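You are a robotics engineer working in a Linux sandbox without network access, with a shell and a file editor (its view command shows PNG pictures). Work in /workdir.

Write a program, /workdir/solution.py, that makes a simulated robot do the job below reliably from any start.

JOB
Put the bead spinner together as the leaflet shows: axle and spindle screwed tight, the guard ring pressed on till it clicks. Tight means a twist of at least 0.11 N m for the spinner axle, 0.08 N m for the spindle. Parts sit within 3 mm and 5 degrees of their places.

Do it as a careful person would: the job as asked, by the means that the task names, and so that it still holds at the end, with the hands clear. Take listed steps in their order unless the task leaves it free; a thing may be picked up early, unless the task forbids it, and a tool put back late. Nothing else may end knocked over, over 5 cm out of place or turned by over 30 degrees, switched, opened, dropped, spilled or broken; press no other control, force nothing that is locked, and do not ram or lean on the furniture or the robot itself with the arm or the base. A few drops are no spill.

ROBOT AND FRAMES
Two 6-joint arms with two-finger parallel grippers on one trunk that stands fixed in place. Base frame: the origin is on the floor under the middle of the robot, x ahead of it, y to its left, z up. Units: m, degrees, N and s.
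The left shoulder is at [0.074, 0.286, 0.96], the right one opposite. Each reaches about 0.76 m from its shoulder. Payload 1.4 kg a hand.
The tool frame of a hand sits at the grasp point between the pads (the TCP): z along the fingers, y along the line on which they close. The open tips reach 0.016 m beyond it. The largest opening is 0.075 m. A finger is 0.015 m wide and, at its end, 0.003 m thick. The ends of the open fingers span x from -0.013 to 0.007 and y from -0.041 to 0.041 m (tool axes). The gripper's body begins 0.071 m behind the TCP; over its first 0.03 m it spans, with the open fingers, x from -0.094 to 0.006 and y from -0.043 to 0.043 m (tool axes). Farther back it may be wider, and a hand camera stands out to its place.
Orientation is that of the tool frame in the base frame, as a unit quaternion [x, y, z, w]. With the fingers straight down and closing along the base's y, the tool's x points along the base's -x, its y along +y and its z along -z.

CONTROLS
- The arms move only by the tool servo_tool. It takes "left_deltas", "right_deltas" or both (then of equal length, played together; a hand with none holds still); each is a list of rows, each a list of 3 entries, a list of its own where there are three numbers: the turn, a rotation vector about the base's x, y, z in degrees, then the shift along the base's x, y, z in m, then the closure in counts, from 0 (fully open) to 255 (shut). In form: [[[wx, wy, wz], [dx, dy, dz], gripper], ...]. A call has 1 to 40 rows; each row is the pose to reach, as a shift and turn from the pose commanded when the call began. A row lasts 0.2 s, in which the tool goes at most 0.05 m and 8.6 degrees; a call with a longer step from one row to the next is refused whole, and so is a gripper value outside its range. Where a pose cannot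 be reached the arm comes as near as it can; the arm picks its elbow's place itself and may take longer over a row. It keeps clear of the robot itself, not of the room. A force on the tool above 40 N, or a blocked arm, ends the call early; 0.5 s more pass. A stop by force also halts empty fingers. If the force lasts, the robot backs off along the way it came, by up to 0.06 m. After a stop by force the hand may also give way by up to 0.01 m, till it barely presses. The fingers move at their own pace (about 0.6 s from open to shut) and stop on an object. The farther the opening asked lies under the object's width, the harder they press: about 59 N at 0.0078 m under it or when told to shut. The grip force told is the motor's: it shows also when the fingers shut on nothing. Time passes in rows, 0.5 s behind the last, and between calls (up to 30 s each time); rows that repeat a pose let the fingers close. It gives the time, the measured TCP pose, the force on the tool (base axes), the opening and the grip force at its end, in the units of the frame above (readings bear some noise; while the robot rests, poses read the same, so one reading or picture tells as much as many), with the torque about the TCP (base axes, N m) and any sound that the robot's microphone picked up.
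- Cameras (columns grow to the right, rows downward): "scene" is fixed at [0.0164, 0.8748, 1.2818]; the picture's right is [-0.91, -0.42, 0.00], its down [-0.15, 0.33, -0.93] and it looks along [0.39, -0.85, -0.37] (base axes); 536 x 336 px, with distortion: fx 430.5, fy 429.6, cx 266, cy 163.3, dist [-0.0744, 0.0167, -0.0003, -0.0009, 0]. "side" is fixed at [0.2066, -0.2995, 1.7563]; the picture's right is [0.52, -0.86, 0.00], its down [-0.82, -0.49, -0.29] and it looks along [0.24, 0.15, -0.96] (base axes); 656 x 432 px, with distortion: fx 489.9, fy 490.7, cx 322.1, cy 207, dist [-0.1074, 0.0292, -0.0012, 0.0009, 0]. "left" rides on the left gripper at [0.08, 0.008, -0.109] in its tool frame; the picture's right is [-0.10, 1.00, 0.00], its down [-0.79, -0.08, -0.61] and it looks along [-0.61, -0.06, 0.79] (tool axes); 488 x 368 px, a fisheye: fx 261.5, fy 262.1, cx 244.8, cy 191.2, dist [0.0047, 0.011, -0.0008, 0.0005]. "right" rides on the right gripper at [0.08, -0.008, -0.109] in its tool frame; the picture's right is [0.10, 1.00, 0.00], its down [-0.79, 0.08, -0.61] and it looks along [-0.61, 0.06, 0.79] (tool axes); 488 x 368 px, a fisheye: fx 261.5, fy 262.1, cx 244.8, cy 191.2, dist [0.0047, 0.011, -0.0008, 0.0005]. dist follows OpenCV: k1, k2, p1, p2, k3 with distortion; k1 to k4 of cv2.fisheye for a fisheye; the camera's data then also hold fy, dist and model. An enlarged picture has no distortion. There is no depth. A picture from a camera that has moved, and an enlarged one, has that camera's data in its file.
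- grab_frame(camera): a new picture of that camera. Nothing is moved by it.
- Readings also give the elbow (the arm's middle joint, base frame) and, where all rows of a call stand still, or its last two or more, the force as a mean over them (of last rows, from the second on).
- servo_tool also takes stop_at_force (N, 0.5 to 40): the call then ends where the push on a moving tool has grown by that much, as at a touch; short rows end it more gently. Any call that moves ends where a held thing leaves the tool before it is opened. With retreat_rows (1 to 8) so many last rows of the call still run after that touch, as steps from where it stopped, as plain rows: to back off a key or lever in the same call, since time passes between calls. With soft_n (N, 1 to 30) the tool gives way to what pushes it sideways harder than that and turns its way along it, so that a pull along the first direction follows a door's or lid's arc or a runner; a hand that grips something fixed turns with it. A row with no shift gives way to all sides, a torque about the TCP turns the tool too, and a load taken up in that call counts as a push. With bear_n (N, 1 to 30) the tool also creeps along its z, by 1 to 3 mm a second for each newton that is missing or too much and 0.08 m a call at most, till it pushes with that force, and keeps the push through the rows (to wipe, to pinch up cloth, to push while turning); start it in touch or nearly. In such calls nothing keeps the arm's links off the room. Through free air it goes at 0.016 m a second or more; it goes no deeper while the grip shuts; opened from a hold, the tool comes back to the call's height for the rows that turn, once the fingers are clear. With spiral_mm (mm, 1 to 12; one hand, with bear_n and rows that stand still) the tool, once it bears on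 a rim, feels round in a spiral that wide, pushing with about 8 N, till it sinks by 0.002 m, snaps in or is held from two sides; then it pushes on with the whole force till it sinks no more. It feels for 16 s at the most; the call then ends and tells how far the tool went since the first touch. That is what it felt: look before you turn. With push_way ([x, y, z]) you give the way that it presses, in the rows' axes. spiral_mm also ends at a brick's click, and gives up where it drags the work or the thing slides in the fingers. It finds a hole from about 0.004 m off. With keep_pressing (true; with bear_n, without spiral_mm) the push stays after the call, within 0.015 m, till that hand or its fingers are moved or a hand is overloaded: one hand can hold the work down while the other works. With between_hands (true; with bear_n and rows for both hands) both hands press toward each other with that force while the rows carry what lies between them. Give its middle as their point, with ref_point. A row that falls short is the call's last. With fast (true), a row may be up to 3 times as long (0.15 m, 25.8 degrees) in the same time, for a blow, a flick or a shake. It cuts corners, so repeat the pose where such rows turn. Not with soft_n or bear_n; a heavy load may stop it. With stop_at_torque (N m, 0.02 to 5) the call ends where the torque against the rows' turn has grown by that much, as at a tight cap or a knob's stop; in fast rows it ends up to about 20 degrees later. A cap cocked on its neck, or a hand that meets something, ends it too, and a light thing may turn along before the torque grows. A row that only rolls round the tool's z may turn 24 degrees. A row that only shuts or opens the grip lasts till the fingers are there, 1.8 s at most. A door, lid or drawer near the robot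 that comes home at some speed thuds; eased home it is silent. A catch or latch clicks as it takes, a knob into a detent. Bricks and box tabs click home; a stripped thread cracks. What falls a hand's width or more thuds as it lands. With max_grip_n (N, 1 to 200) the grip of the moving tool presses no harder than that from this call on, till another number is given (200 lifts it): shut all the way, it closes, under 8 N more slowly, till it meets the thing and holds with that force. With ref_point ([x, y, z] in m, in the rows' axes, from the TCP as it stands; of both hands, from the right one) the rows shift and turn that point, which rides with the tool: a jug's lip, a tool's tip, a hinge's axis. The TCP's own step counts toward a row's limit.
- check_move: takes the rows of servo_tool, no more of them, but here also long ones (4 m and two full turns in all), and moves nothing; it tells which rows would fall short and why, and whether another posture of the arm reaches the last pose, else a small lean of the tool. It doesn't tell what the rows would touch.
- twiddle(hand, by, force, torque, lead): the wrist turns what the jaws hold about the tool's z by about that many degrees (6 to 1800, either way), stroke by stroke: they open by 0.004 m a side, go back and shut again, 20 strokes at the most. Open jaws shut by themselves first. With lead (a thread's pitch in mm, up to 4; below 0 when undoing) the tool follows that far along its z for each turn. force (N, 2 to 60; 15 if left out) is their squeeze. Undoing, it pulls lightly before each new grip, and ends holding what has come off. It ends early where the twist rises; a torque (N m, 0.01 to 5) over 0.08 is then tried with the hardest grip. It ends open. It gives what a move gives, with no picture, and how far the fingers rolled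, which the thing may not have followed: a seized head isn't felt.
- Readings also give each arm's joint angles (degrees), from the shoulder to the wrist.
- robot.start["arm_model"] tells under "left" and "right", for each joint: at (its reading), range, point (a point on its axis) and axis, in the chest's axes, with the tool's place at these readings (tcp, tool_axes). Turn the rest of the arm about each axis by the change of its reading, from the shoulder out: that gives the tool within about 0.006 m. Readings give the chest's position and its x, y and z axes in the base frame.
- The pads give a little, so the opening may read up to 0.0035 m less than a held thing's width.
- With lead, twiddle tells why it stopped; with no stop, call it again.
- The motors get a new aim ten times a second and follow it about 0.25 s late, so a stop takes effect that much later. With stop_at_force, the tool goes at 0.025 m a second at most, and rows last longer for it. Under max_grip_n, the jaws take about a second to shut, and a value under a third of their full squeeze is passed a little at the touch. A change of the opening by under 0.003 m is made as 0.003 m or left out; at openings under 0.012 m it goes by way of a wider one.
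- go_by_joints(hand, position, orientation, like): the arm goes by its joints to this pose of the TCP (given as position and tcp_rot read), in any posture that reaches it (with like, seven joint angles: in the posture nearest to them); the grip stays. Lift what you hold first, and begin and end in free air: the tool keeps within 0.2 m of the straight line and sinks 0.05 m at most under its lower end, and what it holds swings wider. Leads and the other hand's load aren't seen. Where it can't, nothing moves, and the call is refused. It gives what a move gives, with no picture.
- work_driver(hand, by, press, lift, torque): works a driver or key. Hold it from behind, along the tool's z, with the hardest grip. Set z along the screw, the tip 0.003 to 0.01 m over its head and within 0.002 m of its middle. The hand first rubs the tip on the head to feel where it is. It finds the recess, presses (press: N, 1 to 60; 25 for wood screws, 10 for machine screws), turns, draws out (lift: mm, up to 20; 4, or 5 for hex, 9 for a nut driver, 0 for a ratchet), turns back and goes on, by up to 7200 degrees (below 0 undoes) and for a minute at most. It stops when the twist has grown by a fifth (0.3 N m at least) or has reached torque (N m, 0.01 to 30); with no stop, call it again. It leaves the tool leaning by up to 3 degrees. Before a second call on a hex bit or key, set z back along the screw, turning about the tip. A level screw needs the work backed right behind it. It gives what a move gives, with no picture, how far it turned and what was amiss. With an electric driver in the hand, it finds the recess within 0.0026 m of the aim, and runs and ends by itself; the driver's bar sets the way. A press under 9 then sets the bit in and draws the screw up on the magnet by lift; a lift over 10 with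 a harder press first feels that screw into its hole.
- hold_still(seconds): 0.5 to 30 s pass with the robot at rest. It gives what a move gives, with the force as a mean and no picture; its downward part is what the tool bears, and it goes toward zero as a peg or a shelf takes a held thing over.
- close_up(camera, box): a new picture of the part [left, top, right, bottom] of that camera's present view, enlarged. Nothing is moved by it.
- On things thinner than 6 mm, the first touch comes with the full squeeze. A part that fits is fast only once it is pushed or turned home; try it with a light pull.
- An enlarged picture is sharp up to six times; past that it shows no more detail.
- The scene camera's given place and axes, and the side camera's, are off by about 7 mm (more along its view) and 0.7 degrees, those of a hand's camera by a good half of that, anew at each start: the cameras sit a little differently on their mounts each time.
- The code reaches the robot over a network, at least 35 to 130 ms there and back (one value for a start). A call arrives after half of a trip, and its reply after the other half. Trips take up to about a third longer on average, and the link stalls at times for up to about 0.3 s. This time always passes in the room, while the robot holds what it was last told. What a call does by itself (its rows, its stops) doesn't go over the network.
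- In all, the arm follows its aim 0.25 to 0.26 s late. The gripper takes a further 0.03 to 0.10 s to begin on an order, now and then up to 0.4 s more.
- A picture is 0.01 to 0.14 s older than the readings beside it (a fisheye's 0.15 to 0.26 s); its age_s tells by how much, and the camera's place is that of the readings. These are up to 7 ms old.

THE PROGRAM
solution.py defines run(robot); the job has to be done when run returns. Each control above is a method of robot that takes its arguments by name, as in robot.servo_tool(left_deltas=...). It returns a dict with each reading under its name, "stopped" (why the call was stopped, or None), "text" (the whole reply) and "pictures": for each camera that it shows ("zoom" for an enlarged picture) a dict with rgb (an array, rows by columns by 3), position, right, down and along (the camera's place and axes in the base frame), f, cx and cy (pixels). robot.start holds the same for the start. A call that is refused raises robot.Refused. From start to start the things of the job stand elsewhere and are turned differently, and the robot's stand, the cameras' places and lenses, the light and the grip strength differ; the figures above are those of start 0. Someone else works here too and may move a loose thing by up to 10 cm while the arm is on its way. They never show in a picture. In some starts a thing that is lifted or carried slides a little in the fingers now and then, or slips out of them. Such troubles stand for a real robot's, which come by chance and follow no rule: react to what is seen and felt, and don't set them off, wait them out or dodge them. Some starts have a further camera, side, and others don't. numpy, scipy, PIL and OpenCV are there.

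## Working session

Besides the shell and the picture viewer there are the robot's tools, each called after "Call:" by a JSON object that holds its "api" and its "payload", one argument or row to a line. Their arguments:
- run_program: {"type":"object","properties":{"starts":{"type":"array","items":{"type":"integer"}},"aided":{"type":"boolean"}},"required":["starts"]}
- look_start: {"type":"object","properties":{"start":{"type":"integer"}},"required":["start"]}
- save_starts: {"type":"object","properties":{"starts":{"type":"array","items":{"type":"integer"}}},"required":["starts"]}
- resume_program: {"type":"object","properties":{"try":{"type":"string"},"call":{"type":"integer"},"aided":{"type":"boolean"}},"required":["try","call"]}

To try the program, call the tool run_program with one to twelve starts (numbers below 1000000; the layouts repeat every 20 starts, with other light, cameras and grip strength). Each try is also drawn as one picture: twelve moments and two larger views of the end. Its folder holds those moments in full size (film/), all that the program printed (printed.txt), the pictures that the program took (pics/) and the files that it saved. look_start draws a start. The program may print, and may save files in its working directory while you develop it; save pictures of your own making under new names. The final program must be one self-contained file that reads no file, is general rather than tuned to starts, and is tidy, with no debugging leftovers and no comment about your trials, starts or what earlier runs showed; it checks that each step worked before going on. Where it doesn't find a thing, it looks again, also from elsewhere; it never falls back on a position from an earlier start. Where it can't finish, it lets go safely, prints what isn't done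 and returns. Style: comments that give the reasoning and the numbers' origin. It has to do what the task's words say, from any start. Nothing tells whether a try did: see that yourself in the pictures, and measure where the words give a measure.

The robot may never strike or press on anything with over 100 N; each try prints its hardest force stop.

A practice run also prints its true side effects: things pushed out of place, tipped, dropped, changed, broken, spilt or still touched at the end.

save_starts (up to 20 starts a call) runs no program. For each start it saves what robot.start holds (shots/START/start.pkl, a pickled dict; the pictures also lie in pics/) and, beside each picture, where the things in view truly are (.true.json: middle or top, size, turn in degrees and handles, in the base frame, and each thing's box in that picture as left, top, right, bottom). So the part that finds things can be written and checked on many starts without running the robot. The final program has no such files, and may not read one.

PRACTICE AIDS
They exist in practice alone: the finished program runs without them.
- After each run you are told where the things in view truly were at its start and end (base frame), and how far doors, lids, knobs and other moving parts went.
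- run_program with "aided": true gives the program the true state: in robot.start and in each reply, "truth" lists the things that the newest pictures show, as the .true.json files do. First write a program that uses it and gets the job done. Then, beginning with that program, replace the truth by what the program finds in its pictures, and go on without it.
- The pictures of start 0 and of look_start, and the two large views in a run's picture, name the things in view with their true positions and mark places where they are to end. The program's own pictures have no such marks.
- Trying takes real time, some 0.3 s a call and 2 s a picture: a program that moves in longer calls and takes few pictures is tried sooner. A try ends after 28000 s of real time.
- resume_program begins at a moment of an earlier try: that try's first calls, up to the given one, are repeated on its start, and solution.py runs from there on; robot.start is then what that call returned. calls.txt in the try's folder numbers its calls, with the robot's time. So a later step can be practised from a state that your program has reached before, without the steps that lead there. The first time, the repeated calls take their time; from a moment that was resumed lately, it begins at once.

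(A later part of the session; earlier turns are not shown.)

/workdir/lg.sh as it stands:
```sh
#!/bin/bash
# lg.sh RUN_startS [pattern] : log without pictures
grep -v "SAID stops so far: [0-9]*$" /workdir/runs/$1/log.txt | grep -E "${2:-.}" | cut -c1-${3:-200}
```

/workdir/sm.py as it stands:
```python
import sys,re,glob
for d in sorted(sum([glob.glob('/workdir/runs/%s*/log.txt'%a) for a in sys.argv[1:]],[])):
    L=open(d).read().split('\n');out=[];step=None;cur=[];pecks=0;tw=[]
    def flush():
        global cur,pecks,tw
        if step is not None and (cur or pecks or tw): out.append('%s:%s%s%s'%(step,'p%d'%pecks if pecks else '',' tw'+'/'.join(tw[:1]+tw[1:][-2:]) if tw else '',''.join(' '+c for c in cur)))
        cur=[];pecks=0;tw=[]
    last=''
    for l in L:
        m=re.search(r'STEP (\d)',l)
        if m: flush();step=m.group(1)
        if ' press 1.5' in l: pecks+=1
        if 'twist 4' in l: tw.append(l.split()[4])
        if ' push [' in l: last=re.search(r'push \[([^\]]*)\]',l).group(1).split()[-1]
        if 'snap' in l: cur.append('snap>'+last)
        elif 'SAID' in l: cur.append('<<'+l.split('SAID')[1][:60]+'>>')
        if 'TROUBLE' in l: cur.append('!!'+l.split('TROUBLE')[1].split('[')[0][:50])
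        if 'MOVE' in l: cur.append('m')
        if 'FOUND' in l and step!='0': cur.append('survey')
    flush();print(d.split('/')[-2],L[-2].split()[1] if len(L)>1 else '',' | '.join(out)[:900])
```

Call:
{"api": "run_program", "payload": {
  "starts": [164,165,166,168,169,171,172,173,175,176,178,179],
  "aided": true
}}

```text
start 164: the program ran to its end; ended at 1166 s after 566 calls; force stops 0; side effects: none; picture: runs/057_start164/film.png
truly, at the start (base frame, m): spinner foot middle [0.536, -0.102, 0.75], turned -92.0 degrees; ball bearing middle [0.512, -0.23, 0.768], turned 90.0 degrees; ball bearing middle [0.428, -0.23, 0.768], turned 90.0 degrees; spacer sleeve middle [0.47, -0.23, 0.773], turned 90.0 degrees; spinner bowl middle [0.567, 0.113, 0.77], turned 92.0 degrees; beading needle middle [0.599, -0.232, 0.796], turned 110.0 degrees; spinner axle middle [0.484, -0.325, 0.753], turned -15.0 degrees; guard ring middle [0.441, 0.07, 0.752], turned 86.0 degrees; spindle middle [0.388, -0.294, 0.75], turned 162.0 degrees; peg block middle [0.518, -0.23, 0.755], turned -90.0 degrees; brake cheek middle [0.458, -0.465, 0.774], turned -93.0 degrees; plain cheek middle [0.528, -0.465, 0.771], turned -86.0 degrees; coil bridge middle [0.603, -0.425, 0.779], turned 3.0 degrees; brake cheek middle [0.458, -0.545, 0.774], turned -87.0 degrees; plain cheek middle [0.528, -0.545, 0.771], turned -94.0 degrees; coil bridge middle [0.603, -0.535, 0.779], turned -3.0 degrees
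truly, at the end (base frame, m): spinner foot middle [0.527, -0.098, 0.75], turned -100.0 degrees; ball bearing middle [0.531, -0.075, 0.8], turned 164.0 degrees; ball bearing middle [0.531, -0.075, 0.778], turned -99.0 degrees; spacer sleeve middle [0.531, -0.075, 0.789], turned -99.0 degrees; spinner bowl middle [0.531, -0.076, 0.803], turned 34.0 degrees; beading needle middle [0.523, -0.162, 0.797], turned -98.0 degrees; spinner axle middle [0.531, -0.076, 0.779], turned -155.0 degrees; guard ring middle [0.531, -0.076, 0.814], turned 38.0 degrees; spindle middle [0.531, -0.076, 0.858], turned 153.0 degrees; brake cheek middle [0.458, -0.465, 0.774], turned -93.0 degrees; brake cheek middle [0.458, -0.545, 0.774], turned -87.0 degrees; plain cheek middle [0.528, -0.465, 0.771], turned -86.0 degrees; plain cheek middle [0.528, -0.545, 0.771], turned -94.0 degrees; seed bead dish middle [0.433, -0.67, 0.753], turned 90.0 degrees; peg block middle [0.517, -0.23, 0.755], turned -89.0 degrees; coil bridge middle [0.603, -0.425, 0.779], turned 3.0 degrees
Trouble: the spindle is not where it should be

start 165: the program ran to its end; ended at 1048 s after 488 calls; force stops 0; side effects: none; picture: runs/057_start165/film.png
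truly, at the start (base frame, m): spinner foot middle [0.514, -0.072, 0.75], turned -90.0 degrees; ball bearing middle [0.456, -0.271, 0.768], turned 95.0 degrees; ball bearing middle [0.372, -0.279, 0.768], turned 95.0 degrees; spacer sleeve middle [0.414, -0.275, 0.773], turned 95.0 degrees; spinner bowl middle [0.514, 0.104, 0.77], turned 89.0 degrees; beading needle middle [0.543, -0.266, 0.796], turned 115.0 degrees; spinner axle middle [0.422, -0.192, 0.753], turned 69.0 degrees; guard ring middle [0.365, -0.006, 0.752], turned 52.0 degrees; spindle middle [0.336, -0.152, 0.75], turned 118.0 degrees; peg block middle [0.462, -0.271, 0.755], turned -85.0 degrees; brake cheek middle [0.408, -0.465, 0.774], turned -93.0 degrees; plain cheek middle [0.478, -0.465, 0.771], turned -86.0 degrees; coil bridge middle [0.553, -0.425, 0.779], turned 3.0 degrees; brake cheek middle [0.408, -0.545, 0.774], turned -87.0 degrees; plain cheek middle [0.478, -0.545, 0.771], turned -94.0 degrees; coil bridge middle [0.553, -0.535, 0.779], turned -3.0 degrees
truly, at the end (base frame, m): spinner foot middle [0.507, -0.067, 0.75], turned -92.0 degrees; ball bearing middle [0.508, -0.044, 0.8], turned 176.0 degrees; ball bearing middle [0.508, -0.044, 0.778], turned -3.0 degrees; spacer sleeve middle [0.508, -0.044, 0.789], turned 87.0 degrees; spinner bowl middle [0.508, -0.045, 0.803], turned 87.0 degrees; beading needle middle [0.511, -0.131, 0.797], turned -94.0 degrees; spinner axle middle [0.508, -0.044, 0.779], turned -174.0 degrees; guard ring middle [0.508, -0.045, 0.814], turned -33.0 degrees; spindle middle [0.508, -0.045, 0.858], turned 150.0 degrees; brake cheek middle [0.408, -0.465, 0.774], turned -93.0 degrees; brake cheek middle [0.408, -0.545, 0.774], turned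 -87.0 degrees; plain cheek middle [0.478, -0.465, 0.771], turned -86.0 degrees; plain cheek middle [0.478, -0.545, 0.771], turned -94.0 degrees; peg block middle [0.461, -0.272, 0.755], turned -85.0 degrees; seed bead dish middle [0.383, -0.67, 0.753], turned 90.0 degrees; coil bridge middle [0.553, -0.425, 0.779], turned 3.0 degrees

start 166: the program ran to its end; ended at 1273 s after 639 calls; force stops 0; side effects: none; picture: runs/057_start166/film.png
truly, at the start (base frame, m): spinner foot middle [0.404, -0.105, 0.75], turned -87.0 degrees; ball bearing middle [0.362, -0.273, 0.768], turned 89.0 degrees; ball bearing middle [0.278, -0.271, 0.768], turned 89.0 degrees; spacer sleeve middle [0.32, -0.272, 0.773], turned 89.0 degrees; spinner bowl middle [0.357, 0.07, 0.77], turned 99.0 degrees; beading needle middle [0.45, -0.276, 0.796], turned 109.0 degrees; spinner axle middle [0.283, -0.22, 0.75], turned 40.0 degrees; guard ring middle [0.268, -0.085, 0.752], turned 91.0 degrees; spindle middle [0.417, -0.387, 0.75], turned -169.0 degrees; peg block middle [0.368, -0.273, 0.755], turned -91.0 degrees; brake cheek middle [0.308, -0.515, 0.774], turned -93.0 degrees; coil bridge middle [0.453, -0.475, 0.779], turned 3.0 degrees; plain cheek middle [0.378, -0.515, 0.771], turned -86.0 degrees; brake cheek middle [0.308, -0.595, 0.774], turned -87.0 degrees; plain cheek middle [0.378, -0.595, 0.771], turned -94.0 degrees; leaflet middle [0.597, -0.137, 0.873], turned -90.0 degrees
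truly, at the end (base frame, m): spinner foot middle [0.401, -0.102, 0.75], turned -90.0 degrees; ball bearing middle [0.401, -0.079, 0.8], turned -92.0 degrees; ball bearing middle [0.401, -0.079, 0.778], turned -122.0 degrees; spacer sleeve middle [0.401, -0.079, 0.789], turned -32.0 degrees; spinner bowl middle [0.401, -0.079, 0.803], turned -21.0 degrees; beading needle middle [0.408, -0.165, 0.797], turned -89.0 degrees; spinner axle middle [0.401, -0.079, 0.779], turned 70.0 degrees; guard ring middle [0.401, -0.079, 0.814], turned -104.0 degrees; spindle middle [0.4, -0.079, 0.858], turned 92.0 degrees; brake cheek middle [0.308, -0.515, 0.774], turned -93.0 degrees; plain cheek middle [0.378, -0.515, 0.771], turned -86.0 degrees; brake cheek middle [0.308, -0.595, 0.774], turned -87.0 degrees; peg block middle [0.368, -0.276, 0.755], turned -93.0 degrees; coil bridge middle [0.453, -0.475, 0.779], turned 3.0 degrees; plain cheek middle [0.378, -0.595, 0.771], turned -94.0 degrees; coil bridge middle [0.453, -0.585, 0.779], turned -3.0 degrees

start 168: the program ran to its end; ended at 914 s after 441 calls; force stops 0; side effects: none; picture: runs/057_start168/film.png
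truly, at the start (base frame, m): spinner foot middle [0.562, 0.007, 0.75], turned -93.0 degrees; ball bearing middle [0.511, -0.12, 0.768], turned 91.0 degrees; ball bearing middle [0.427, -0.121, 0.768], turned 91.0 degrees; spacer sleeve middle [0.469, -0.121, 0.773], turned 91.0 degrees; spinner bowl middle [0.577, 0.226, 0.77], turned 88.0 degrees; beading needle middle [0.599, -0.121, 0.796], turned 111.0 degrees; spinner axle middle [0.516, -0.21, 0.753], turned -39.0 degrees; guard ring middle [0.45, 0.169, 0.752], turned 89.0 degrees; spindle middle [0.428, 0.061, 0.75], turned 167.0 degrees; brake cheek middle [0.458, -0.445, 0.774], turned -87.0 degrees; brake cheek middle [0.458, -0.365, 0.774], turned -93.0 degrees; seed bead dish middle [0.433, -0.57, 0.753], turned 90.0 degrees; plain cheek middle [0.528, -0.445, 0.771], turned -94.0 degrees; plain cheek middle [0.528, -0.365, 0.771], turned -86.0 degrees; peg block middle [0.517, -0.12, 0.755], turned -89.0 degrees; coil bridge middle [0.603, -0.435, 0.779], turned -3.0 degrees
truly, at the end (base frame, m): spinner foot middle [0.559, 0.013, 0.75], turned -94.0 degrees; ball bearing middle [0.561, 0.036, 0.8], turned 136.0 degrees; ball bearing middle [0.561, 0.036, 0.778], turned 97.0 degrees; spacer sleeve middle [0.561, 0.036, 0.789], turned 44.0 degrees; spinner bowl middle [0.561, 0.036, 0.803], turned 92.0 degrees; beading needle middle [0.597, -0.122, 0.796], turned 111.0 degrees; spinner axle middle [0.561, 0.036, 0.779], turned -161.0 degrees; guard ring middle [0.448, 0.042, 0.759], turned 92.0 degrees; spindle middle [0.441, 0.007, 0.75], turned -45.0 degrees; brake cheek middle [0.458, -0.445, 0.774], turned -87.0 degrees; brake cheek middle [0.458, -0.365, 0.774], turned -93.0 degrees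; seed bead dish middle [0.433, -0.57, 0.753], turned 90.0 degrees; plain cheek middle [0.528, -0.445, 0.771], turned -94.0 degrees; plain cheek middle [0.528, -0.365, 0.771], turned -86.0 degrees; coil bridge middle [0.603, -0.435, 0.779], turned -3.0 degrees; coil bridge middle [0.603, -0.325, 0.779], turned 3.0 degrees
Trouble: the bowl is not where it should be
Trouble: stopped in row 7 (left hand): the held thing left the tool; the commanded pose is now the measured one
Trouble: the guard ring is not where it should be
Trouble: the guard ring is not where it should be
Trouble: the fingers may have taken what the guard ring rests on as well
Trouble: the guard ring is not where it should be
Trouble: the guard ring is not where it should be
FAILED press the guard ring on

start 169: the program ran to its end; ended at 1184 s after 576 calls; force stops 0; side effects: none; picture: runs/057_start169/film.png
truly, at the start (base frame, m): spinner foot middle [0.49, 0.055, 0.75], turned -90.0 degrees; ball bearing middle [0.462, -0.08, 0.768], turned 90.0 degrees; ball bearing middle [0.378, -0.08, 0.768], turned 90.0 degrees; spacer sleeve middle [0.42, -0.08, 0.773], turned 90.0 degrees; spinner bowl middle [0.507, 0.263, 0.77], turned 80.0 degrees; beading needle middle [0.549, -0.082, 0.796], turned 110.0 degrees; spinner axle middle [0.404, -0.172, 0.753], turned -36.0 degrees; guard ring middle [0.365, 0.217, 0.752], turned -173.0 degrees; spindle middle [0.381, -0.003, 0.75], turned -123.0 degrees; brake cheek middle [0.408, -0.395, 0.774], turned -87.0 degrees; seed bead dish middle [0.383, -0.52, 0.753], turned 90.0 degrees; brake cheek middle [0.408, -0.315, 0.774], turned -93.0 degrees; plain cheek middle [0.478, -0.395, 0.771], turned -94.0 degrees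; plain cheek middle [0.478, -0.315, 0.771], turned -86.0 degrees; coil bridge middle [0.553, -0.385, 0.779], turned -3.0 degrees; peg block middle [0.468, -0.08, 0.755], turned -90.0 degrees
truly, at the end (base frame, m): spinner foot middle [0.487, 0.062, 0.75], turned -93.0 degrees; ball bearing middle [0.488, 0.085, 0.8], turned 20.0 degrees; ball bearing middle [0.488, 0.085, 0.778], turned 154.0 degrees; spacer sleeve middle [0.488, 0.085, 0.789], turned 155.0 degrees; spinner bowl middle [0.488, 0.085, 0.803], turned -109.0 degrees; beading needle middle [0.49, -0.001, 0.797], turned -91.0 degrees; spinner axle middle [0.488, 0.085, 0.779], turned -83.0 degrees; guard ring middle [0.488, 0.085, 0.814], turned 128.0 degrees; spindle middle [0.488, 0.085, 0.858], turned 90.0 degrees; brake cheek middle [0.408, -0.395, 0.774], turned -87.0 degrees; brake cheek middle [0.408, -0.315, 0.774], turned -93.0 degrees; seed bead dish middle [0.383, -0.52, 0.753], turned 90.0 degrees; plain cheek middle [0.478, -0.395, 0.771], turned -94.0 degrees; plain cheek middle [0.478, -0.315, 0.771], turned -86.0 degrees; coil bridge middle [0.553, -0.385, 0.779], turned -3.0 degrees; warp spool middle [0.383, -0.72, 0.758], turned 90.0 degrees
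Trouble: the guard ring is not where it should be

start 171: the program ran to its end; ended at 1311 s after 599 calls; force stops 0; side effects: none; picture: runs/057_start171/film.png
truly, at the start (base frame, m): spinner foot middle [0.417, -0.059, 0.75], turned -83.0 degrees; ball bearing middle [0.333, -0.209, 0.768], turned 93.0 degrees; ball bearing middle [0.249, -0.213, 0.768], turned 93.0 degrees; spacer sleeve middle [0.291, -0.211, 0.773], turned 93.0 degrees; spinner bowl middle [0.419, 0.128, 0.77], turned -89.0 degrees; beading needle middle [0.42, -0.207, 0.796], turned 113.0 degrees; spinner axle middle [0.277, -0.007, 0.753], turned -166.0 degrees; guard ring middle [0.291, 0.118, 0.752], turned 84.0 degrees; spindle middle [0.292, -0.095, 0.75], turned 106.0 degrees; peg block middle [0.339, -0.208, 0.755], turned -87.0 degrees; leaflet middle [0.597, -0.07, 0.873], turned -90.0 degrees; coil bridge middle [0.453, -0.425, 0.779], turned 3.0 degrees; plain cheek middle [0.378, -0.465, 0.771], turned -86.0 degrees; brake cheek middle [0.308, -0.465, 0.774], turned -93.0 degrees; coil bridge middle [0.453, -0.535, 0.779], turned -3.0 degrees; plain cheek middle [0.378, -0.545, 0.771], turned -94.0 degrees
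truly, at the end (base frame, m): spinner foot middle [0.411, -0.056, 0.75], turned -86.0 degrees; ball bearing middle [0.409, -0.033, 0.8], turned -3.0 degrees; ball bearing middle [0.409, -0.033, 0.778], turned 0.0 degrees; spacer sleeve middle [0.409, -0.033, 0.789], turned 89.0 degrees; spinner bowl middle [0.409, -0.033, 0.803], turned -178.0 degrees; beading needle middle [0.423, -0.119, 0.797], turned -86.0 degrees; spinner axle middle [0.409, -0.033, 0.779], turned 142.0 degrees; guard ring middle [0.409, -0.033, 0.814], turned -37.0 degrees; spindle middle [0.409, -0.033, 0.858], turned 38.0 degrees; brake cheek middle [0.308, -0.465, 0.774], turned -93.0 degrees; brake cheek middle [0.308, -0.545, 0.774], turned -87.0 degrees; plain cheek middle [0.378, -0.465, 0.771], turned -86.0 degrees; plain cheek middle [0.378, -0.545, 0.771], turned -94.0 degrees; coil bridge middle [0.453, -0.425, 0.779], turned 3.0 degrees; coil bridge middle [0.453, -0.535, 0.779], turned -3.0 degrees; peg block middle [0.34, -0.208, 0.755], turned -88.0 degrees
Trouble: the guard ring is not where it should be

start 172: the program ran to its end; ended at 1308 s after 625 calls; force stops 0; side effects: none; picture: runs/057_start172/film.png
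truly, at the start (base frame, m): spinner foot middle [0.568, 0.029, 0.75], turned -93.0 degrees; ball bearing middle [0.514, -0.125, 0.768], turned 90.0 degrees; ball bearing middle [0.43, -0.125, 0.768], turned 90.0 degrees; spacer sleeve middle [0.472, -0.125, 0.773], turned 90.0 degrees; spinner bowl middle [0.461, 0.234, 0.77], turned -180.0 degrees; beading needle middle [0.601, -0.128, 0.796], turned 110.0 degrees; spinner axle middle [0.48, -0.21, 0.753], turned 72.0 degrees; guard ring middle [0.423, 0.091, 0.752], turned -77.0 degrees; spindle middle [0.413, -0.042, 0.75], turned -163.0 degrees; peg block middle [0.52, -0.125, 0.755], turned -90.0 degrees; brake cheek middle [0.458, -0.365, 0.774], turned -93.0 degrees; plain cheek middle [0.528, -0.365, 0.771], turned -86.0 degrees; brake cheek middle [0.458, -0.445, 0.774], turned -87.0 degrees; coil bridge middle [0.603, -0.325, 0.779], turned 3.0 degrees; plain cheek middle [0.528, -0.445, 0.771], turned -94.0 degrees; coil bridge middle [0.603, -0.435, 0.779], turned -3.0 degrees
truly, at the end (base frame, m): spinner foot middle [0.559, 0.038, 0.75], turned -104.0 degrees; ball bearing middle [0.565, 0.06, 0.8], turned 118.0 degrees; ball bearing middle [0.565, 0.06, 0.778], turned -103.0 degrees; spacer sleeve middle [0.565, 0.06, 0.789], turned -149.0 degrees; spinner bowl middle [0.565, 0.06, 0.803], turned 48.0 degrees; beading needle middle [0.551, -0.025, 0.797], turned -102.0 degrees; spinner axle middle [0.564, 0.06, 0.779], turned 158.0 degrees; guard ring middle [0.565, 0.06, 0.814], turned -170.0 degrees; spindle middle [0.565, 0.06, 0.858], turned 118.0 degrees; brake cheek middle [0.458, -0.445, 0.774], turned -87.0 degrees; brake cheek middle [0.458, -0.365, 0.774], turned -93.0 degrees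; seed bead dish middle [0.433, -0.57, 0.753], turned 90.0 degrees; plain cheek middle [0.528, -0.445, 0.771], turned -94.0 degrees; plain cheek middle [0.528, -0.365, 0.771], turned -86.0 degrees; coil bridge middle [0.603, -0.435, 0.779], turned -3.0 degrees; coil bridge middle [0.603, -0.325, 0.779], turned 3.0 degrees

start 173: the program ran to its end; ended at 1196 s after 593 calls; force stops 0; side effects: none; picture: runs/057_start173/film.png
truly, at the start (base frame, m): spinner foot middle [0.513, -0.073, 0.75], turned -90.0 degrees; ball bearing middle [0.439, -0.205, 0.768], turned 84.0 degrees; ball bearing middle [0.356, -0.197, 0.768], turned 84.0 degrees; spacer sleeve middle [0.398, -0.201, 0.773], turned 84.0 degrees; spinner bowl middle [0.519, 0.103, 0.77], turned 96.0 degrees; beading needle middle [0.526, -0.217, 0.796], turned 104.0 degrees; spinner axle middle [0.481, -0.29, 0.753], turned -160.0 degrees; guard ring middle [0.387, 0.066, 0.752], turned 90.0 degrees; spindle middle [0.381, -0.051, 0.75], turned -176.0 degrees; peg block middle [0.445, -0.206, 0.755], turned -96.0 degrees; brake cheek middle [0.408, -0.465, 0.774], turned -93.0 degrees; plain cheek middle [0.478, -0.465, 0.771], turned -86.0 degrees; coil bridge middle [0.553, -0.425, 0.779], turned 3.0 degrees; brake cheek middle [0.408, -0.545, 0.774], turned -87.0 degrees; plain cheek middle [0.478, -0.545, 0.771], turned -94.0 degrees; leaflet middle [0.692, -0.091, 0.873], turned -90.0 degrees
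truly, at the end (base frame, m): spinner foot middle [0.508, -0.07, 0.75], turned -92.0 degrees; ball bearing middle [0.509, -0.046, 0.8], turned 133.0 degrees; ball bearing middle [0.509, -0.046, 0.778], turned -67.0 degrees; spacer sleeve middle [0.509, -0.047, 0.789], turned -91.0 degrees; spinner bowl middle [0.509, -0.047, 0.803], turned 90.0 degrees; beading needle middle [0.513, -0.133, 0.797], turned -92.0 degrees; spinner axle middle [0.509, -0.047, 0.779], turned -138.0 degrees; guard ring middle [0.509, -0.047, 0.814], turned 23.0 degrees; spindle middle [0.509, -0.047, 0.858], turned 158.0 degrees; brake cheek middle [0.408, -0.465, 0.774], turned -93.0 degrees; brake cheek middle [0.408, -0.545, 0.774], turned -87.0 degrees; plain cheek middle [0.478, -0.465, 0.771], turned -86.0 degrees; plain cheek middle [0.478, -0.545, 0.771], turned -94.0 degrees; seed bead dish middle [0.383, -0.67, 0.753], turned 90.0 degrees; peg block middle [0.446, -0.207, 0.755], turned -97.0 degrees; coil bridge middle [0.553, -0.425, 0.779], turned 3.0 degrees

start 175: the program ran to its end; ended at 1221 s after 612 calls; force stops 0; side effects: none; picture: runs/057_start175/film.png
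truly, at the start (base frame, m): spinner foot middle [0.556, -0.039, 0.75], turned -87.0 degrees; ball bearing middle [0.49, -0.178, 0.768], turned 85.0 degrees; ball bearing middle [0.407, -0.17, 0.768], turned 85.0 degrees; spacer sleeve middle [0.448, -0.174, 0.773], turned 85.0 degrees; spinner bowl middle [0.562, 0.131, 0.77], turned 91.0 degrees; beading needle middle [0.577, -0.188, 0.796], turned 105.0 degrees; spinner axle middle [0.411, -0.084, 0.753], turned 62.0 degrees; guard ring middle [0.418, 0.151, 0.752], turned 127.0 degrees; spindle middle [0.411, 0.016, 0.75], turned 110.0 degrees; brake cheek middle [0.458, -0.495, 0.774], turned -87.0 degrees; brake cheek middle [0.458, -0.415, 0.774], turned -93.0 degrees; seed bead dish middle [0.433, -0.62, 0.753], turned 90.0 degrees; plain cheek middle [0.528, -0.495, 0.771], turned -94.0 degrees; plain cheek middle [0.528, -0.415, 0.771], turned -86.0 degrees; coil bridge middle [0.603, -0.485, 0.779], turned -3.0 degrees; coil bridge middle [0.603, -0.375, 0.779], turned 3.0 degrees
truly, at the end (base frame, m): spinner foot middle [0.552, -0.032, 0.75], turned -88.0 degrees; ball bearing middle [0.551, -0.009, 0.8], turned 66.0 degrees; ball bearing middle [0.551, -0.009, 0.778], turned -64.0 degrees; spacer sleeve middle [0.551, -0.009, 0.789], turned -21.0 degrees; spinner bowl middle [0.551, -0.009, 0.803], turned 74.0 degrees; beading needle middle [0.562, -0.096, 0.797], turned -88.0 degrees; spinner axle middle [0.551, -0.009, 0.779], turned -169.0 degrees; guard ring middle [0.551, -0.009, 0.814], turned 74.0 degrees; spindle middle [0.551, -0.01, 0.858], turned -167.0 degrees; brake cheek middle [0.458, -0.415, 0.774], turned -93.0 degrees; brake cheek middle [0.458, -0.495, 0.774], turned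 -87.0 degrees; plain cheek middle [0.528, -0.415, 0.771], turned -86.0 degrees; seed bead dish middle [0.433, -0.62, 0.753], turned 90.0 degrees; plain cheek middle [0.528, -0.495, 0.771], turned -94.0 degrees; peg block middle [0.493, -0.178, 0.755], turned -94.0 degrees; coil bridge middle [0.603, -0.375, 0.779], turned 3.0 degrees

start 176: the program ran to its end; ended at 1324 s after 620 calls; force stops 0; side effects: none; picture: runs/057_start176/film.png
truly, at the start (base frame, m): spinner foot middle [0.419, 0.041, 0.75], turned -90.0 degrees; ball bearing middle [0.367, -0.168, 0.768], turned 76.0 degrees; ball bearing middle [0.286, -0.148, 0.768], turned 76.0 degrees; spacer sleeve middle [0.327, -0.158, 0.773], turned 76.0 degrees; spinner bowl middle [0.42, 0.214, 0.77], turned 91.0 degrees; beading needle middle [0.452, -0.191, 0.796], turned 96.0 degrees; spinner axle middle [0.256, -0.023, 0.753], turned -172.0 degrees; guard ring middle [0.262, 0.081, 0.752], turned 101.0 degrees; spindle middle [0.304, 0.217, 0.75], turned -172.0 degrees; peg block middle [0.373, -0.169, 0.755], turned -104.0 degrees; coil bridge middle [0.453, -0.325, 0.779], turned 3.0 degrees; brake cheek middle [0.308, -0.365, 0.774], turned -93.0 degrees; leaflet middle [0.599, 0.064, 0.873], turned -91.0 degrees; plain cheek middle [0.378, -0.365, 0.771], turned -86.0 degrees; brake cheek middle [0.308, -0.445, 0.774], turned -87.0 degrees; plain cheek middle [0.378, -0.445, 0.771], turned -94.0 degrees
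truly, at the end (base frame, m): spinner foot middle [0.417, 0.044, 0.75], turned -93.0 degrees; ball bearing middle [0.419, 0.067, 0.8], turned 58.0 degrees; ball bearing middle [0.419, 0.067, 0.778], turned 173.0 degrees; spacer sleeve middle [0.419, 0.067, 0.789], turned 176.0 degrees; spinner bowl middle [0.419, 0.067, 0.803], turned -8.0 degrees; beading needle middle [0.42, -0.019, 0.797], turned -94.0 degrees; spinner axle middle [0.419, 0.067, 0.779], turned 142.0 degrees; guard ring middle [0.419, 0.067, 0.814], turned 74.0 degrees; spindle middle [0.419, 0.067, 0.858], turned 49.0 degrees; brake cheek middle [0.308, -0.445, 0.774], turned -87.0 degrees; brake cheek middle [0.308, -0.365, 0.774], turned -93.0 degrees; plain cheek middle [0.378, -0.445, 0.771], turned -94.0 degrees; plain cheek middle [0.378, -0.365, 0.771], turned -86.0 degrees; seed bead dish middle [0.283, -0.57, 0.753], turned 90.0 degrees; coil bridge middle [0.453, -0.435, 0.779], turned -3.0 degrees; coil bridge middle [0.453, -0.325, 0.779], turned 3.0 degrees

start 178: the program ran to its end; ended at 1234 s after 592 calls; force stops 0; side effects: none; picture: runs/057_start178/film.png
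truly, at the start (base frame, m): spinner foot middle [0.476, 0.051, 0.75], turned -90.0 degrees; ball bearing middle [0.397, -0.132, 0.768], turned 82.0 degrees; ball bearing middle [0.314, -0.121, 0.768], turned 82.0 degrees; spacer sleeve middle [0.356, -0.127, 0.773], turned 82.0 degrees; spinner bowl middle [0.468, 0.225, 0.77], turned 106.0 degrees; beading needle middle [0.483, -0.147, 0.796], turned 102.0 degrees; spinner axle middle [0.393, -0.224, 0.753], turned -44.0 degrees; guard ring middle [0.335, 0.122, 0.752], turned 178.0 degrees; spindle middle [0.353, 0.009, 0.75], turned 82.0 degrees; brake cheek middle [0.358, -0.445, 0.774], turned -87.0 degrees; brake cheek middle [0.358, -0.365, 0.774], turned -93.0 degrees; plain cheek middle [0.428, -0.445, 0.771], turned -94.0 degrees; seed bead dish middle [0.333, -0.57, 0.753], turned 90.0 degrees; plain cheek middle [0.428, -0.365, 0.771], turned -86.0 degrees; coil bridge middle [0.503, -0.435, 0.779], turned -3.0 degrees; coil bridge middle [0.503, -0.325, 0.779], turned 3.0 degrees
truly, at the end (base frame, m): spinner foot middle [0.476, 0.057, 0.75], turned -95.0 degrees; ball bearing middle [0.478, 0.079, 0.8], turned -9.0 degrees; ball bearing middle [0.478, 0.079, 0.778], turned 131.0 degrees; spacer sleeve middle [0.478, 0.079, 0.789], turned 129.0 degrees; spinner bowl middle [0.478, 0.08, 0.803], turned -69.0 degrees; beading needle middle [0.478, -0.006, 0.797], turned -91.0 degrees; spinner axle middle [0.478, 0.079, 0.779], turned -165.0 degrees; guard ring middle [0.478, 0.08, 0.814], turned 104.0 degrees; spindle middle [0.478, 0.08, 0.858], turned 57.0 degrees; brake cheek middle [0.358, -0.445, 0.774], turned -87.0 degrees; brake cheek middle [0.358, -0.365, 0.774], turned -93.0 degrees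; plain cheek middle [0.428, -0.445, 0.771], turned -94.0 degrees; plain cheek middle [0.428, -0.365, 0.771], turned -86.0 degrees; seed bead dish middle [0.333, -0.57, 0.753], turned 90.0 degrees; coil bridge middle [0.503, -0.435, 0.779], turned -3.0 degrees; coil bridge middle [0.503, -0.325, 0.779], turned 3.0 degrees

start 179: the program ran to its end; ended at 1134 s after 563 calls; force stops 0; side effects: none; picture: runs/057_start179/film.png
truly, at the start (base frame, m): spinner foot middle [0.567, -0.106, 0.75], turned -93.0 degrees; ball bearing middle [0.513, -0.25, 0.768], turned 87.0 degrees; ball bearing middle [0.429, -0.246, 0.768], turned 87.0 degrees; spacer sleeve middle [0.471, -0.248, 0.773], turned 87.0 degrees; spinner bowl middle [0.566, 0.077, 0.77], turned 71.0 degrees; beading needle middle [0.6, -0.256, 0.796], turned 107.0 degrees; spinner axle middle [0.389, -0.361, 0.753], turned -103.0 degrees; guard ring middle [0.422, 0.098, 0.752], turned -84.0 degrees; spindle middle [0.429, -0.046, 0.75], turned 139.0 degrees; peg block middle [0.519, -0.25, 0.755], turned -93.0 degrees; brake cheek middle [0.458, -0.465, 0.774], turned -93.0 degrees; plain cheek middle [0.528, -0.465, 0.771], turned -86.0 degrees; brake cheek middle [0.458, -0.545, 0.774], turned -87.0 degrees; coil bridge middle [0.603, -0.425, 0.779], turned 3.0 degrees; plain cheek middle [0.528, -0.545, 0.771], turned -94.0 degrees; coil bridge middle [0.603, -0.535, 0.779], turned -3.0 degrees
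truly, at the end (base frame, m): spinner foot middle [0.559, -0.101, 0.75], turned -100.0 degrees; ball bearing middle [0.563, -0.078, 0.8], turned 71.0 degrees; ball bearing middle [0.563, -0.078, 0.778], turned -45.0 degrees; spacer sleeve middle [0.563, -0.078, 0.789], turned -92.0 degrees; spinner bowl middle [0.563, -0.079, 0.803], turned -2.0 degrees; beading needle middle [0.555, -0.164, 0.797], turned -98.0 degrees; spinner axle middle [0.563, -0.078, 0.779], turned 165.0 degrees; guard ring middle [0.563, -0.079, 0.814], turned -147.0 degrees; spindle middle [0.563, -0.079, 0.858], turned 96.0 degrees; brake cheek middle [0.458, -0.465, 0.774], turned -93.0 degrees; brake cheek middle [0.458, -0.545, 0.774], turned -87.0 degrees; plain cheek middle [0.528, -0.465, 0.771], turned -86.0 degrees; plain cheek middle [0.528, -0.545, 0.771], turned -94.0 degrees; peg block middle [0.519, -0.252, 0.755], turned -93.0 degrees; coil bridge middle [0.603, -0.425, 0.779], turned 3.0 degrees; coil bridge middle [0.603, -0.535, 0.779], turned -3.0 degrees
Trouble: the right hand has met something
Trouble: the right hand has met something
```

```bash
cd /workdir; python sm.py 057 | cut -c1-420; for s in 164 168 169 171 179; do echo == $s; ./lg.sh 057_start$s "MISS|TROUBLE" 200; done; grep -c MISS runs/057*/log.txt | tr '\n' ' '
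```

```text
057_start164 1160.7 1:p2 tw0.03/0.21/0.48 | 2:p4 | 3:p3 | 4:p1 | 6:p4 | 7:p1 snap>-16. | 8:p1 tw0.02/0.12/0.17 !! the spindle is not where it should be  | 9:p2 m m
057_start165 1043.2 1:p2 tw0.02/0.29 | 2:p4 | 3:p3 | 4:p1 | 6:p4 | 7:p1 snap>-12. | 8:p2 tw0.02/0.1/0.15 | 9:p2 m m
057_start166 1266.8 1:p4 tw0.03/0.38 | 2:p4 | 3:p3 | 4:p1 | 6:p4 | 7:p1 snap>-16. | 8:p1 tw0.03/0.13/0.15 | 9:p6 m m m
057_start168 910.1 1:p6 tw0.02/0.5 | 2:p4 | 3:p3 | 4:p1 | 6:p4 !! the bowl is not where it should be  survey | 7: << stopped in row 7 (left hand): the held thing left the tool;>> !! stopped in row 7 (left hand): the held thing left survey !! the guard ring is not where it should be  survey !! the guard ring is not where it should be  survey !! the fingers may have taken what the guard ring re !! the guard ring is not
057_start169 1178.6 1:p4 tw0.02/0.22/0.25 | 2:p4 | 3:p3 | 4:p1 | 6:p6 | 7:p1 !! the guard ring is not where it should be  survey snap>-14. | 8:p1 tw0.01/0.12/0.13 | 9:p3 m m
057_start171 1305.0 1:p2 tw0.02/0.21/0.42 | 2:p4 | 3:p3 | 4:p1 | 6:p6 | 7:p1 !! the guard ring is not where it should be  survey snap>-16. | 8:p1 tw0.03/0.09/0.16 | 9:p2 m m
057_start172 1301.8 1:p2 tw0.02/0.36 | 2:p4 | 3:p5 | 4:p1 | 6:p4 | 7:p1 snap>-16. | 8:p1 tw0.03/-0.01/0.13 | 9:p6 m m m m m
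057_start173 1189.8 1:p2 tw0.0/0.27 | 2:p4 | 3:p3 | 4:p1 | 6:p6 | 7:p1 snap>-16. | 8:p4 tw0.04/0.14/0.15 | 9:p2 m m
057_start175 1215.2 1:p6 tw0.01/0.18/0.33 | 2:p5 | 3:p3 | 4:p1 | 6:p4 | 7:p1 snap>-16. | 8:p1 tw0.01/0.1/0.14 | 9:p2 m m m
057_start176 1318.5 1:p3 tw0.02/0.19/0.34 | 2:p5 | 3:p3 | 4:p1 | 6:p4 | 7:p1 snap>-14. | 8:p2 tw0.03/0.11/0.12 | 9:p4 m m
057_start178 1227.9 1:p2 tw0.01/0.17/0.22 | 2:p4 | 3:p4 | 4:p1 survey | 6:p4 | 7:p1 snap>-14. | 8:p1 tw0.01/0.11/0.12 | 9:p4 m m m
057_start179 1128.7 1:p4 tw0.0/0.23 | 2:p4 | 3:p4 | 4:p1 | 6:p4 | 7:p1 !! the right hand has met something  snap>-16. | 8:p1 tw0.02/0.1/0.16 | 9:p3 m m !! the right hand has met something  m m
== 164
 446  986.7 TROUBLE the spindle is not where it should be [('screw_on_spindle', 1915), ('new', 2128), ('approach', 1505), ('lose', 1515)]
 535 1113.3 MISS right [0.8 0.6 4.3]
== 168
 286  564.2 TROUBLE the bowl is not where it should be [('set_bowl', 1863), ('mount', 1748), ('holder_of', 1734), ('fetch', 1588), ('take', 1526), ('new', 2128), ('approach', 1505), ('lose', 1515)]
 340  668.6 TROUBLE stopped in row 7 (left hand): the held thing left the tool; the commanded pose is now the measured one [('press_ring_on', 1868), ('mount', 1753), ('put_in', 1665), ('travel', 1340)
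 361  722.5 TROUBLE the guard ring is not where it should be [('press_ring_on', 1868), ('mount', 1748), ('holder_of', 1734), ('fetch', 1588), ('take', 1526), ('new', 2128), ('approach', 1505), ('lose'
 382  775.1 TROUBLE the guard ring is not where it should be [('press_ring_on', 1868), ('mount', 1748), ('holder_of', 1734), ('fetch', 1588), ('take', 1526), ('new', 2128), ('approach', 1505), ('lose'
 407  837.2 TROUBLE the fingers may have taken what the guard ring rests on as well [('press_ring_on', 1868), ('mount', 1748), ('holder_of', 1734), ('fetch', 1588), ('take', 1531)]
 412  845.6 TROUBLE the guard ring is not where it should be [('press_ring_on', 1868), ('mount', 1748), ('holder_of', 1734), ('fetch', 1588), ('take', 1526), ('new', 2128), ('approach', 1505), ('lose'
 437  904.7 MISS left [-3.3  1.5 -2.9]
 439  908.2 TROUBLE the guard ring is not where it should be [('press_ring_on', 1868), ('mount', 1748), ('holder_of', 1734), ('fetch', 1588), ('take', 1527), ('shut_on', 1523), ('lose', 1515)]
== 169
 317  594.7 TROUBLE the guard ring is not where it should be [('press_ring_on', 1868), ('mount', 1748), ('holder_of', 1734), ('fetch', 1588), ('take', 1526), ('new', 2128), ('approach', 1505), ('lose'
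== 171
 337  683.0 TROUBLE the guard ring is not where it should be [('press_ring_on', 1868), ('mount', 1748), ('holder_of', 1734), ('fetch', 1588), ('take', 1526), ('new', 2128), ('approach', 1505), ('lose'
== 179
 320  562.4 MISS right [ 6.8  4.3 14.5]
 320  562.4 TROUBLE the right hand has met something [('press_ring_on', 1876), ('new', 2128), ('approach', 1502), ('settle', 2171), ('settle', 893)]
 495 1029.2 MISS right [-18.6  -0.7 -36.6]
 495 1029.2 TROUBLE the right hand has met something [('stand_needle', 1996), ('take', 1526), ('new', 2128), ('approach', 1502), ('settle', 2171), ('settle', 893)]
runs/057_start164/log.txt:1 runs/057_start165/log.txt:0 runs/057_start166/log.txt:1 runs/057_start168/log.txt:1 runs/057_start169/log.txt:0 runs/057_start171/log.txt:0 runs/057_start172/log.txt:2 runs/057_start173/log.txt:1 runs/057_start175/log.txt:2 runs/057_start176/log.txt:0 runs/057_start178/log.txt:1 runs/057_start179/log.txt:2 
```

View /workdir/runs/057_start168/film.png

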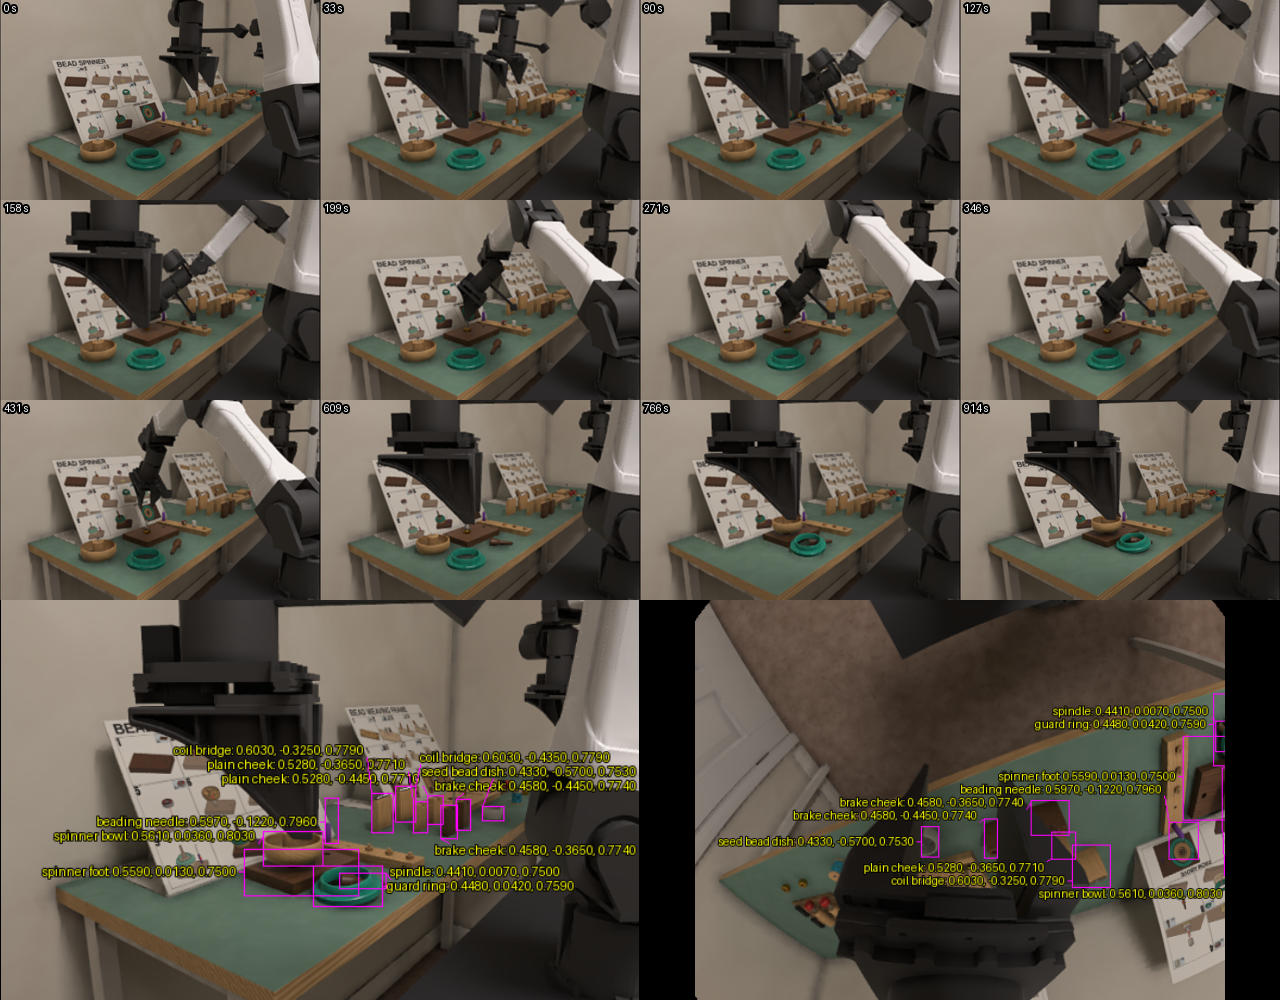

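```bash
cd /workdir && ./lg.sh 057_start168 . 220 | awk '$1>=328 && $1<=445' | grep -v sight; grep -A12 -E "^--- (338|340) " runs/057_start168/replies.txt | cut -c1-200 | grep -v "right_\|chest"
```

```text
 329  648.2   o089 l BOWL 0.91/334 s1.5 [ 0.   0.6 -1.2  0.6  1.   0. ]
 329  648.2 CONFIRMED bowl T:r bowl [0.557, 0.036] y93 t0 z0.774 T:r foot [0.557, 0.013] y-93 t0 z0.74
 329  648.2 DUMP 7
 329  648.2 STEP 7 press the guard ring on
 333  657.0   o090 l RING 0.84/320 s1.5 [-1.5 -0.4 -2.  -0.2  1.3 -0. ]
 335  658.8   o091 l RING 0.84/318 s1.4 [-0.2 -0.   0.1 -0.3  1.4  0. ]
 336  660.9 AT guard ring left hd 19 lean 35 room 62 miss [-0.9 -0.  -1.2]
 337  663.4 shut left 0.003
 339  665.9   o092 l RING 0.88/329 s2.0 [ 0.3  0.9  1.2  1.2  2.1 -0.9]
 340  668.6 SAID stopped in row 7 (left hand): the held thing left the tool; the commanded pose is now the measured one
 340  668.6 TROUBLE stopped in row 7 (left hand): the held thing left the tool; the commanded pose is now the measured one [('press_ring_on', 1868), ('mount', 1753), ('put_in', 1665), ('travel', 1340), ('follow', 865), (
 355  699.0 FOUND foot [552.7   7.7] -93 rack [ 512.7 -125.4] d ring (444, 66, 752, 0, 0) pindle (530, 91, 770, 1, 96) needle (597, -126, 769, 0, 0)
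 361  722.5   o099 l RING 0.60/330 s6.8 [ 1.  -5.7 12.2 -4.9 -1.7 -0. ]
 361  722.5 TROUBLE the guard ring is not where it should be [('press_ring_on', 1868), ('mount', 1748), ('holder_of', 1734), ('fetch', 1588), ('take', 1526), ('new', 2128), ('approach', 1505), ('lose', 1515)]
 375  751.2 FOUND foot [552.8   8.8] -93 rack [ 512.4 -124.2] d ring (443, 65, 752, 0, 0) pindle (501, 56, 770, -95, 96) needle (599, -124, 769, 0, 0)
 380  773.5   o106 l RING 0.32/313 s4.1 [ 4.6 -3.   8.9 -2.  -1.4 -0. ]
 382  775.1   o107 l RING 0.24/325 s1.7 [ 0.8 -0.9  0.2 -1.1 -1.2 -0. ]
 382  775.1 TROUBLE the guard ring is not where it should be [('press_ring_on', 1868), ('mount', 1748), ('holder_of', 1734), ('fetch', 1588), ('take', 1526), ('new', 2128), ('approach', 1505), ('lose', 1515)]
 396  804.6 FOUND foot [551.6   9.9] -94 rack [ 510.1 -123.8] d ring (444, 65, 752, 0, 0) pindle (672, -126, 749, 114, 96) needle (595, -123, 769, 0, 0)
 401  828.2   o114 l RING 0.48/317 s4.3 [ 6.3 -9.6  9.4 -1.7 -1.4 -0. ]
 403  829.9   o115 l RING 0.44/328 s3.0 [ 0.6 -0.9  0.7 -2.3 -1.8 -0. ]
 405  833.2 AT guard ring left hd -49 lean 35 room 56 miss [-0.2 -0.7  1.9]
 406  835.6 shut left 0.0035
 407  837.2 TROUBLE the fingers may have taken what the guard ring rests on as well [('press_ring_on', 1868), ('mount', 1748), ('holder_of', 1734), ('fetch', 1588), ('take', 1531)]
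 412  845.6   o116 l RING 0.45/299 s5.9 [  7.6 -11.7  10.7  -4.   -0.1   0. ]
 412  845.6 TROUBLE the guard ring is not where it should be [('press_ring_on', 1868), ('mount', 1748), ('holder_of', 1734), ('fetch', 1588), ('take', 1526), ('new', 2128), ('approach', 1505), ('lose', 1515)]
 426  875.6 FOUND foot [554.3   6.9] -95 rack [ 512.  -125.9] d ring (446, 56, 752, 0, 0) pindle (580, 79, 749, 168, 96) needle (597, -125, 769, 0, 0)
 431  897.4   o123 l RING 0.37/304 s3.5 [11.8 -7.   6.6 -1.5  0.5  0. ]
 433  899.3   o124 l RING 0.31/325 s1.8 [ 1.2 -0.3  1.1 -1.5  0.1  0. ]
 437  904.7 MISS left [-3.3  1.5 -2.9]
 437  904.7 AT guard ring left hd 0 lean 35 room 59 miss [-3.3  1.5 -2.9]
 438  906.6 shut left 0.0
 439  908.2 TROUBLE the guard ring is not where it should be [('press_ring_on', 1868), ('mount', 1748), ('holder_of', 1734), ('fetch', 1588), ('take', 1527), ('shut_on', 1523), ('lose', 1515)]
 440  910.1 DUMP end
--- 338 servo_tool {'left_deltas': (9, array([ 0. , -0.4,  0.5]), array([ 1.7,  1.5, 37.8]), 255)}
t: 665.9
left_position: [0.4563, 0.1323, 0.8035]
left_tcp_rot: [-0.18, 0.937, 0.046, 0.296]
left_wrist_force: [0.3, 0.5, -1.8]
left_wrist_torque: [0.0, -0.04, 0.03]
left_gripper_width: 0.003
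left_grip_force: 29.1
left_joint angles: [28.7, 31.2, 0.0, 110.0, 14.0, 115.3, 44.8]
left_elbow: [0.1981, 0.225, 1.1859]
--
--- 340 servo_tool {'left_deltas': (16, array([ -1.6,  -1.6, -64.5]), array([  68.2, -120.8,   76.8]), 255)}
t: 668.6
left_position: [0.4755, 0.0998, 0.915]
left_tcp_rot: [-0.051, 0.959, -0.001, 0.279]
left_wrist_force: [1.2, -0.2, 0.0]
left_wrist_torque: [0.05, 0.01, 0.07]
left_gripper_width: 0.0
left_grip_force: 44.0
left_joint angles: [28.8, 25.5, 0.0, 90.7, 35.5, 106.3, 30.8]
left_elbow: [0.1769, 0.2361, 1.198]
```

```bash
cd /workdir && ./lg.sh 057_start179 . 200 | awk '($1>=312 && $1<=330) || ($1>=474 && $1<=515)'; grep -E -A10 "^--- (317|318|319|320|492|493|494|495) " runs/057_start179/replies.txt | grep -E "^---|right_(pos|wrist_f)|right joints" | cut -c1-220
```

```text
 312  551.2 press 1.5 short [-0.2 -0.7 -0.6]
 315  555.0   o089 r sight 0.95/63 s0.3 [-0. -0.  0.  0. -0. -0.]
 316  555.0   o090 r RING 0.93/353 s0.6 [-0.3  0.1 -0.1 -0.3  0.4  0. ]
 316  555.0 CONFIRMED guard ring T:d ring [0.562, -0.08] y-104 t0 z0.803 T:r foot [0.558, -0.102] y-100 t0 z0.74
 320  562.4 MISS right [ 6.8  4.3 14.5]
 320  562.4 TROUBLE the right hand has met something [('press_ring_on', 1876), ('new', 2128), ('approach', 1502), ('settle', 2171), ('settle', 893)]
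 326  570.6   o091 r RING 0.93/377 s0.8 [-0.3  1.8  0.4  0.1  0.7 -0. ]
 330  574.3   o092 r RING 0.97/395 s1.3 [-1.2 -1.3 -1.1  0.1  0.7 -0. ]
 477  993.7   o117 r NEEDLE 0.99/75 s0.7 [ 3.6 -1.4 -0.7  0.  -0.3 -0. ]
 479  995.7   o118 r NEEDLE 0.98/107 s1.4 [-1.6 -2.7 -0.9 -0.2 -0.4  0. ]
 480  997.7 AT needle right hd 9 lean 45 room 74 miss [ 0.5 -0.8 -0.9]
 481 1002.1 shut right 0.0109
 486 1012.3   o119 r NEEDLE 0.93/57 s2.4 [ 5.4 -4.2 -4.1  0.  -1.3  0. ]
 486 1012.3 hookview 252.0 15.1 8.5 hd 6
 488 1016.2   o120 r NEEDLE 0.91/53 s1.8 [-1.5  2.4 -3.3  0.7 -0.9 -0. ]
 488 1016.2 hookview 112.5 5.0 4.9 hd 55
 488 1016.2 HOOK 249.7 world -110.3 T:needle [0.605, -0.263] y159 t0 z0.744 T:r foot [0.559, -0.101] y-100 t0 z0.74
 488 1016.2 MOVE right lean 55 (33, True, np.float64(17.030016739165127))
 494 1027.2   o121 r NEEDLE 0.86/83 s1.3 [-0.9 -5.9  2.5 -0.3 -0.1  0. ]
 495 1029.2 MISS right [-18.6  -0.7 -36.6]
 495 1029.2 TROUBLE the right hand has met something [('stand_needle', 1996), ('take', 1526), ('new', 2128), ('approach', 1502), ('settle', 2171), ('settle', 893)]
 498 1034.3   o122 r NEEDLE 0.91/55 s1.7 [ 6.1 -3.8 -2.   0.  -1.3 -0. ]
 498 1034.3 hookview 256.5 15.3 7.5 hd 5
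 500 1038.2   o123 r NEEDLE 0.89/55 s2.0 [-5.   4.4 -3.1  0.6 -0.9  0. ]
 500 1038.2 hookview 252.0 5.7 5.6 hd 55
 500 1038.2 HOOK 252.1 world -107.9 T:needle [0.606, -0.263] y162 t0 z0.744 T:r foot [0.559, -0.101] y-100 t0 z0.74
 500 1038.2 MOVE right lean 55 (34, True, np.float64(17.793976496990922))
 504 1047.6   o124 r NEEDLE 0.84/82 s1.0 [-0.8 -4.4  2.  -0.2 -0.3 -0. ]
 507 1050.5   o125 r NEEDLE 0.99/113 s1.9 [ 2.2 -3.2 -1.5 -0.1  0.4  0. ]
 509 1053.6 AT needle right hd -19 lean 55 room 62 miss [0.6 0.3 1.2]
 510 1056.6 shut right 0.0109
 513 1065.0   o126 r sight 1.00/184 s0.9 [ 0.9  3.1 -0.   0.1 -0.1 -0.9]
 514 1065.0   o127 r NEEDLE 0.77/128 s1.6 [-0.9 -0.  -0.9  0.1 -0.   0. ]
--- 317 servo_tool {'right_deltas': (4, array([-0.3,  0.4, -0. ]), array([-1.5,  0.1, -5.4]), 31)}
--- 318 servo_tool {'right_deltas': (7, array([-5.1, 20.3, 11. ]), array([-19.9,  32.2,   4.6]), 31)}
right_position: [0.5431, -0.0803, 0.916]
--- 319 servo_tool {'right_deltas': (2, array([ 0. ,  0.2, -0. ]), array([ 1.5,  2.6, -5.1]), 31)}
right_position: [0.549, -0.0751, 0.9118]
--- 320 servo_tool {'right_deltas': (2, array([-0.5,  1. ,  0. ]), array([-5.7, -2.7, -2.4]), 31)}
right_position: [0.5373, -0.0819, 0.8947]
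--- 492 servo_tool {'right_deltas': (2, array([ 0.5, -0.4,  0.3]), array([1.3, 0.6, 4.1]), 65)}
right_position: [0.599, -0.2419, 0.8839]
--- 493 servo_tool {'right_deltas': (2, array([ 0.2, -0.4, -0. ]), array([ 0.8, -0.2,  4.1]), 65)}
right_position: [0.6001, -0.2413, 0.8868]
--- 494 close_up {'camera': 'right', 'box': [184, 0, 326, 141]}
--- 495 servo_tool {'right_deltas': (6, array([0.1, 0.1, 0.3]), array([ -0.6,  -7.4, -59.9]), 65)}
right_position: [0.6164, -0.2474, 0.8652]
```

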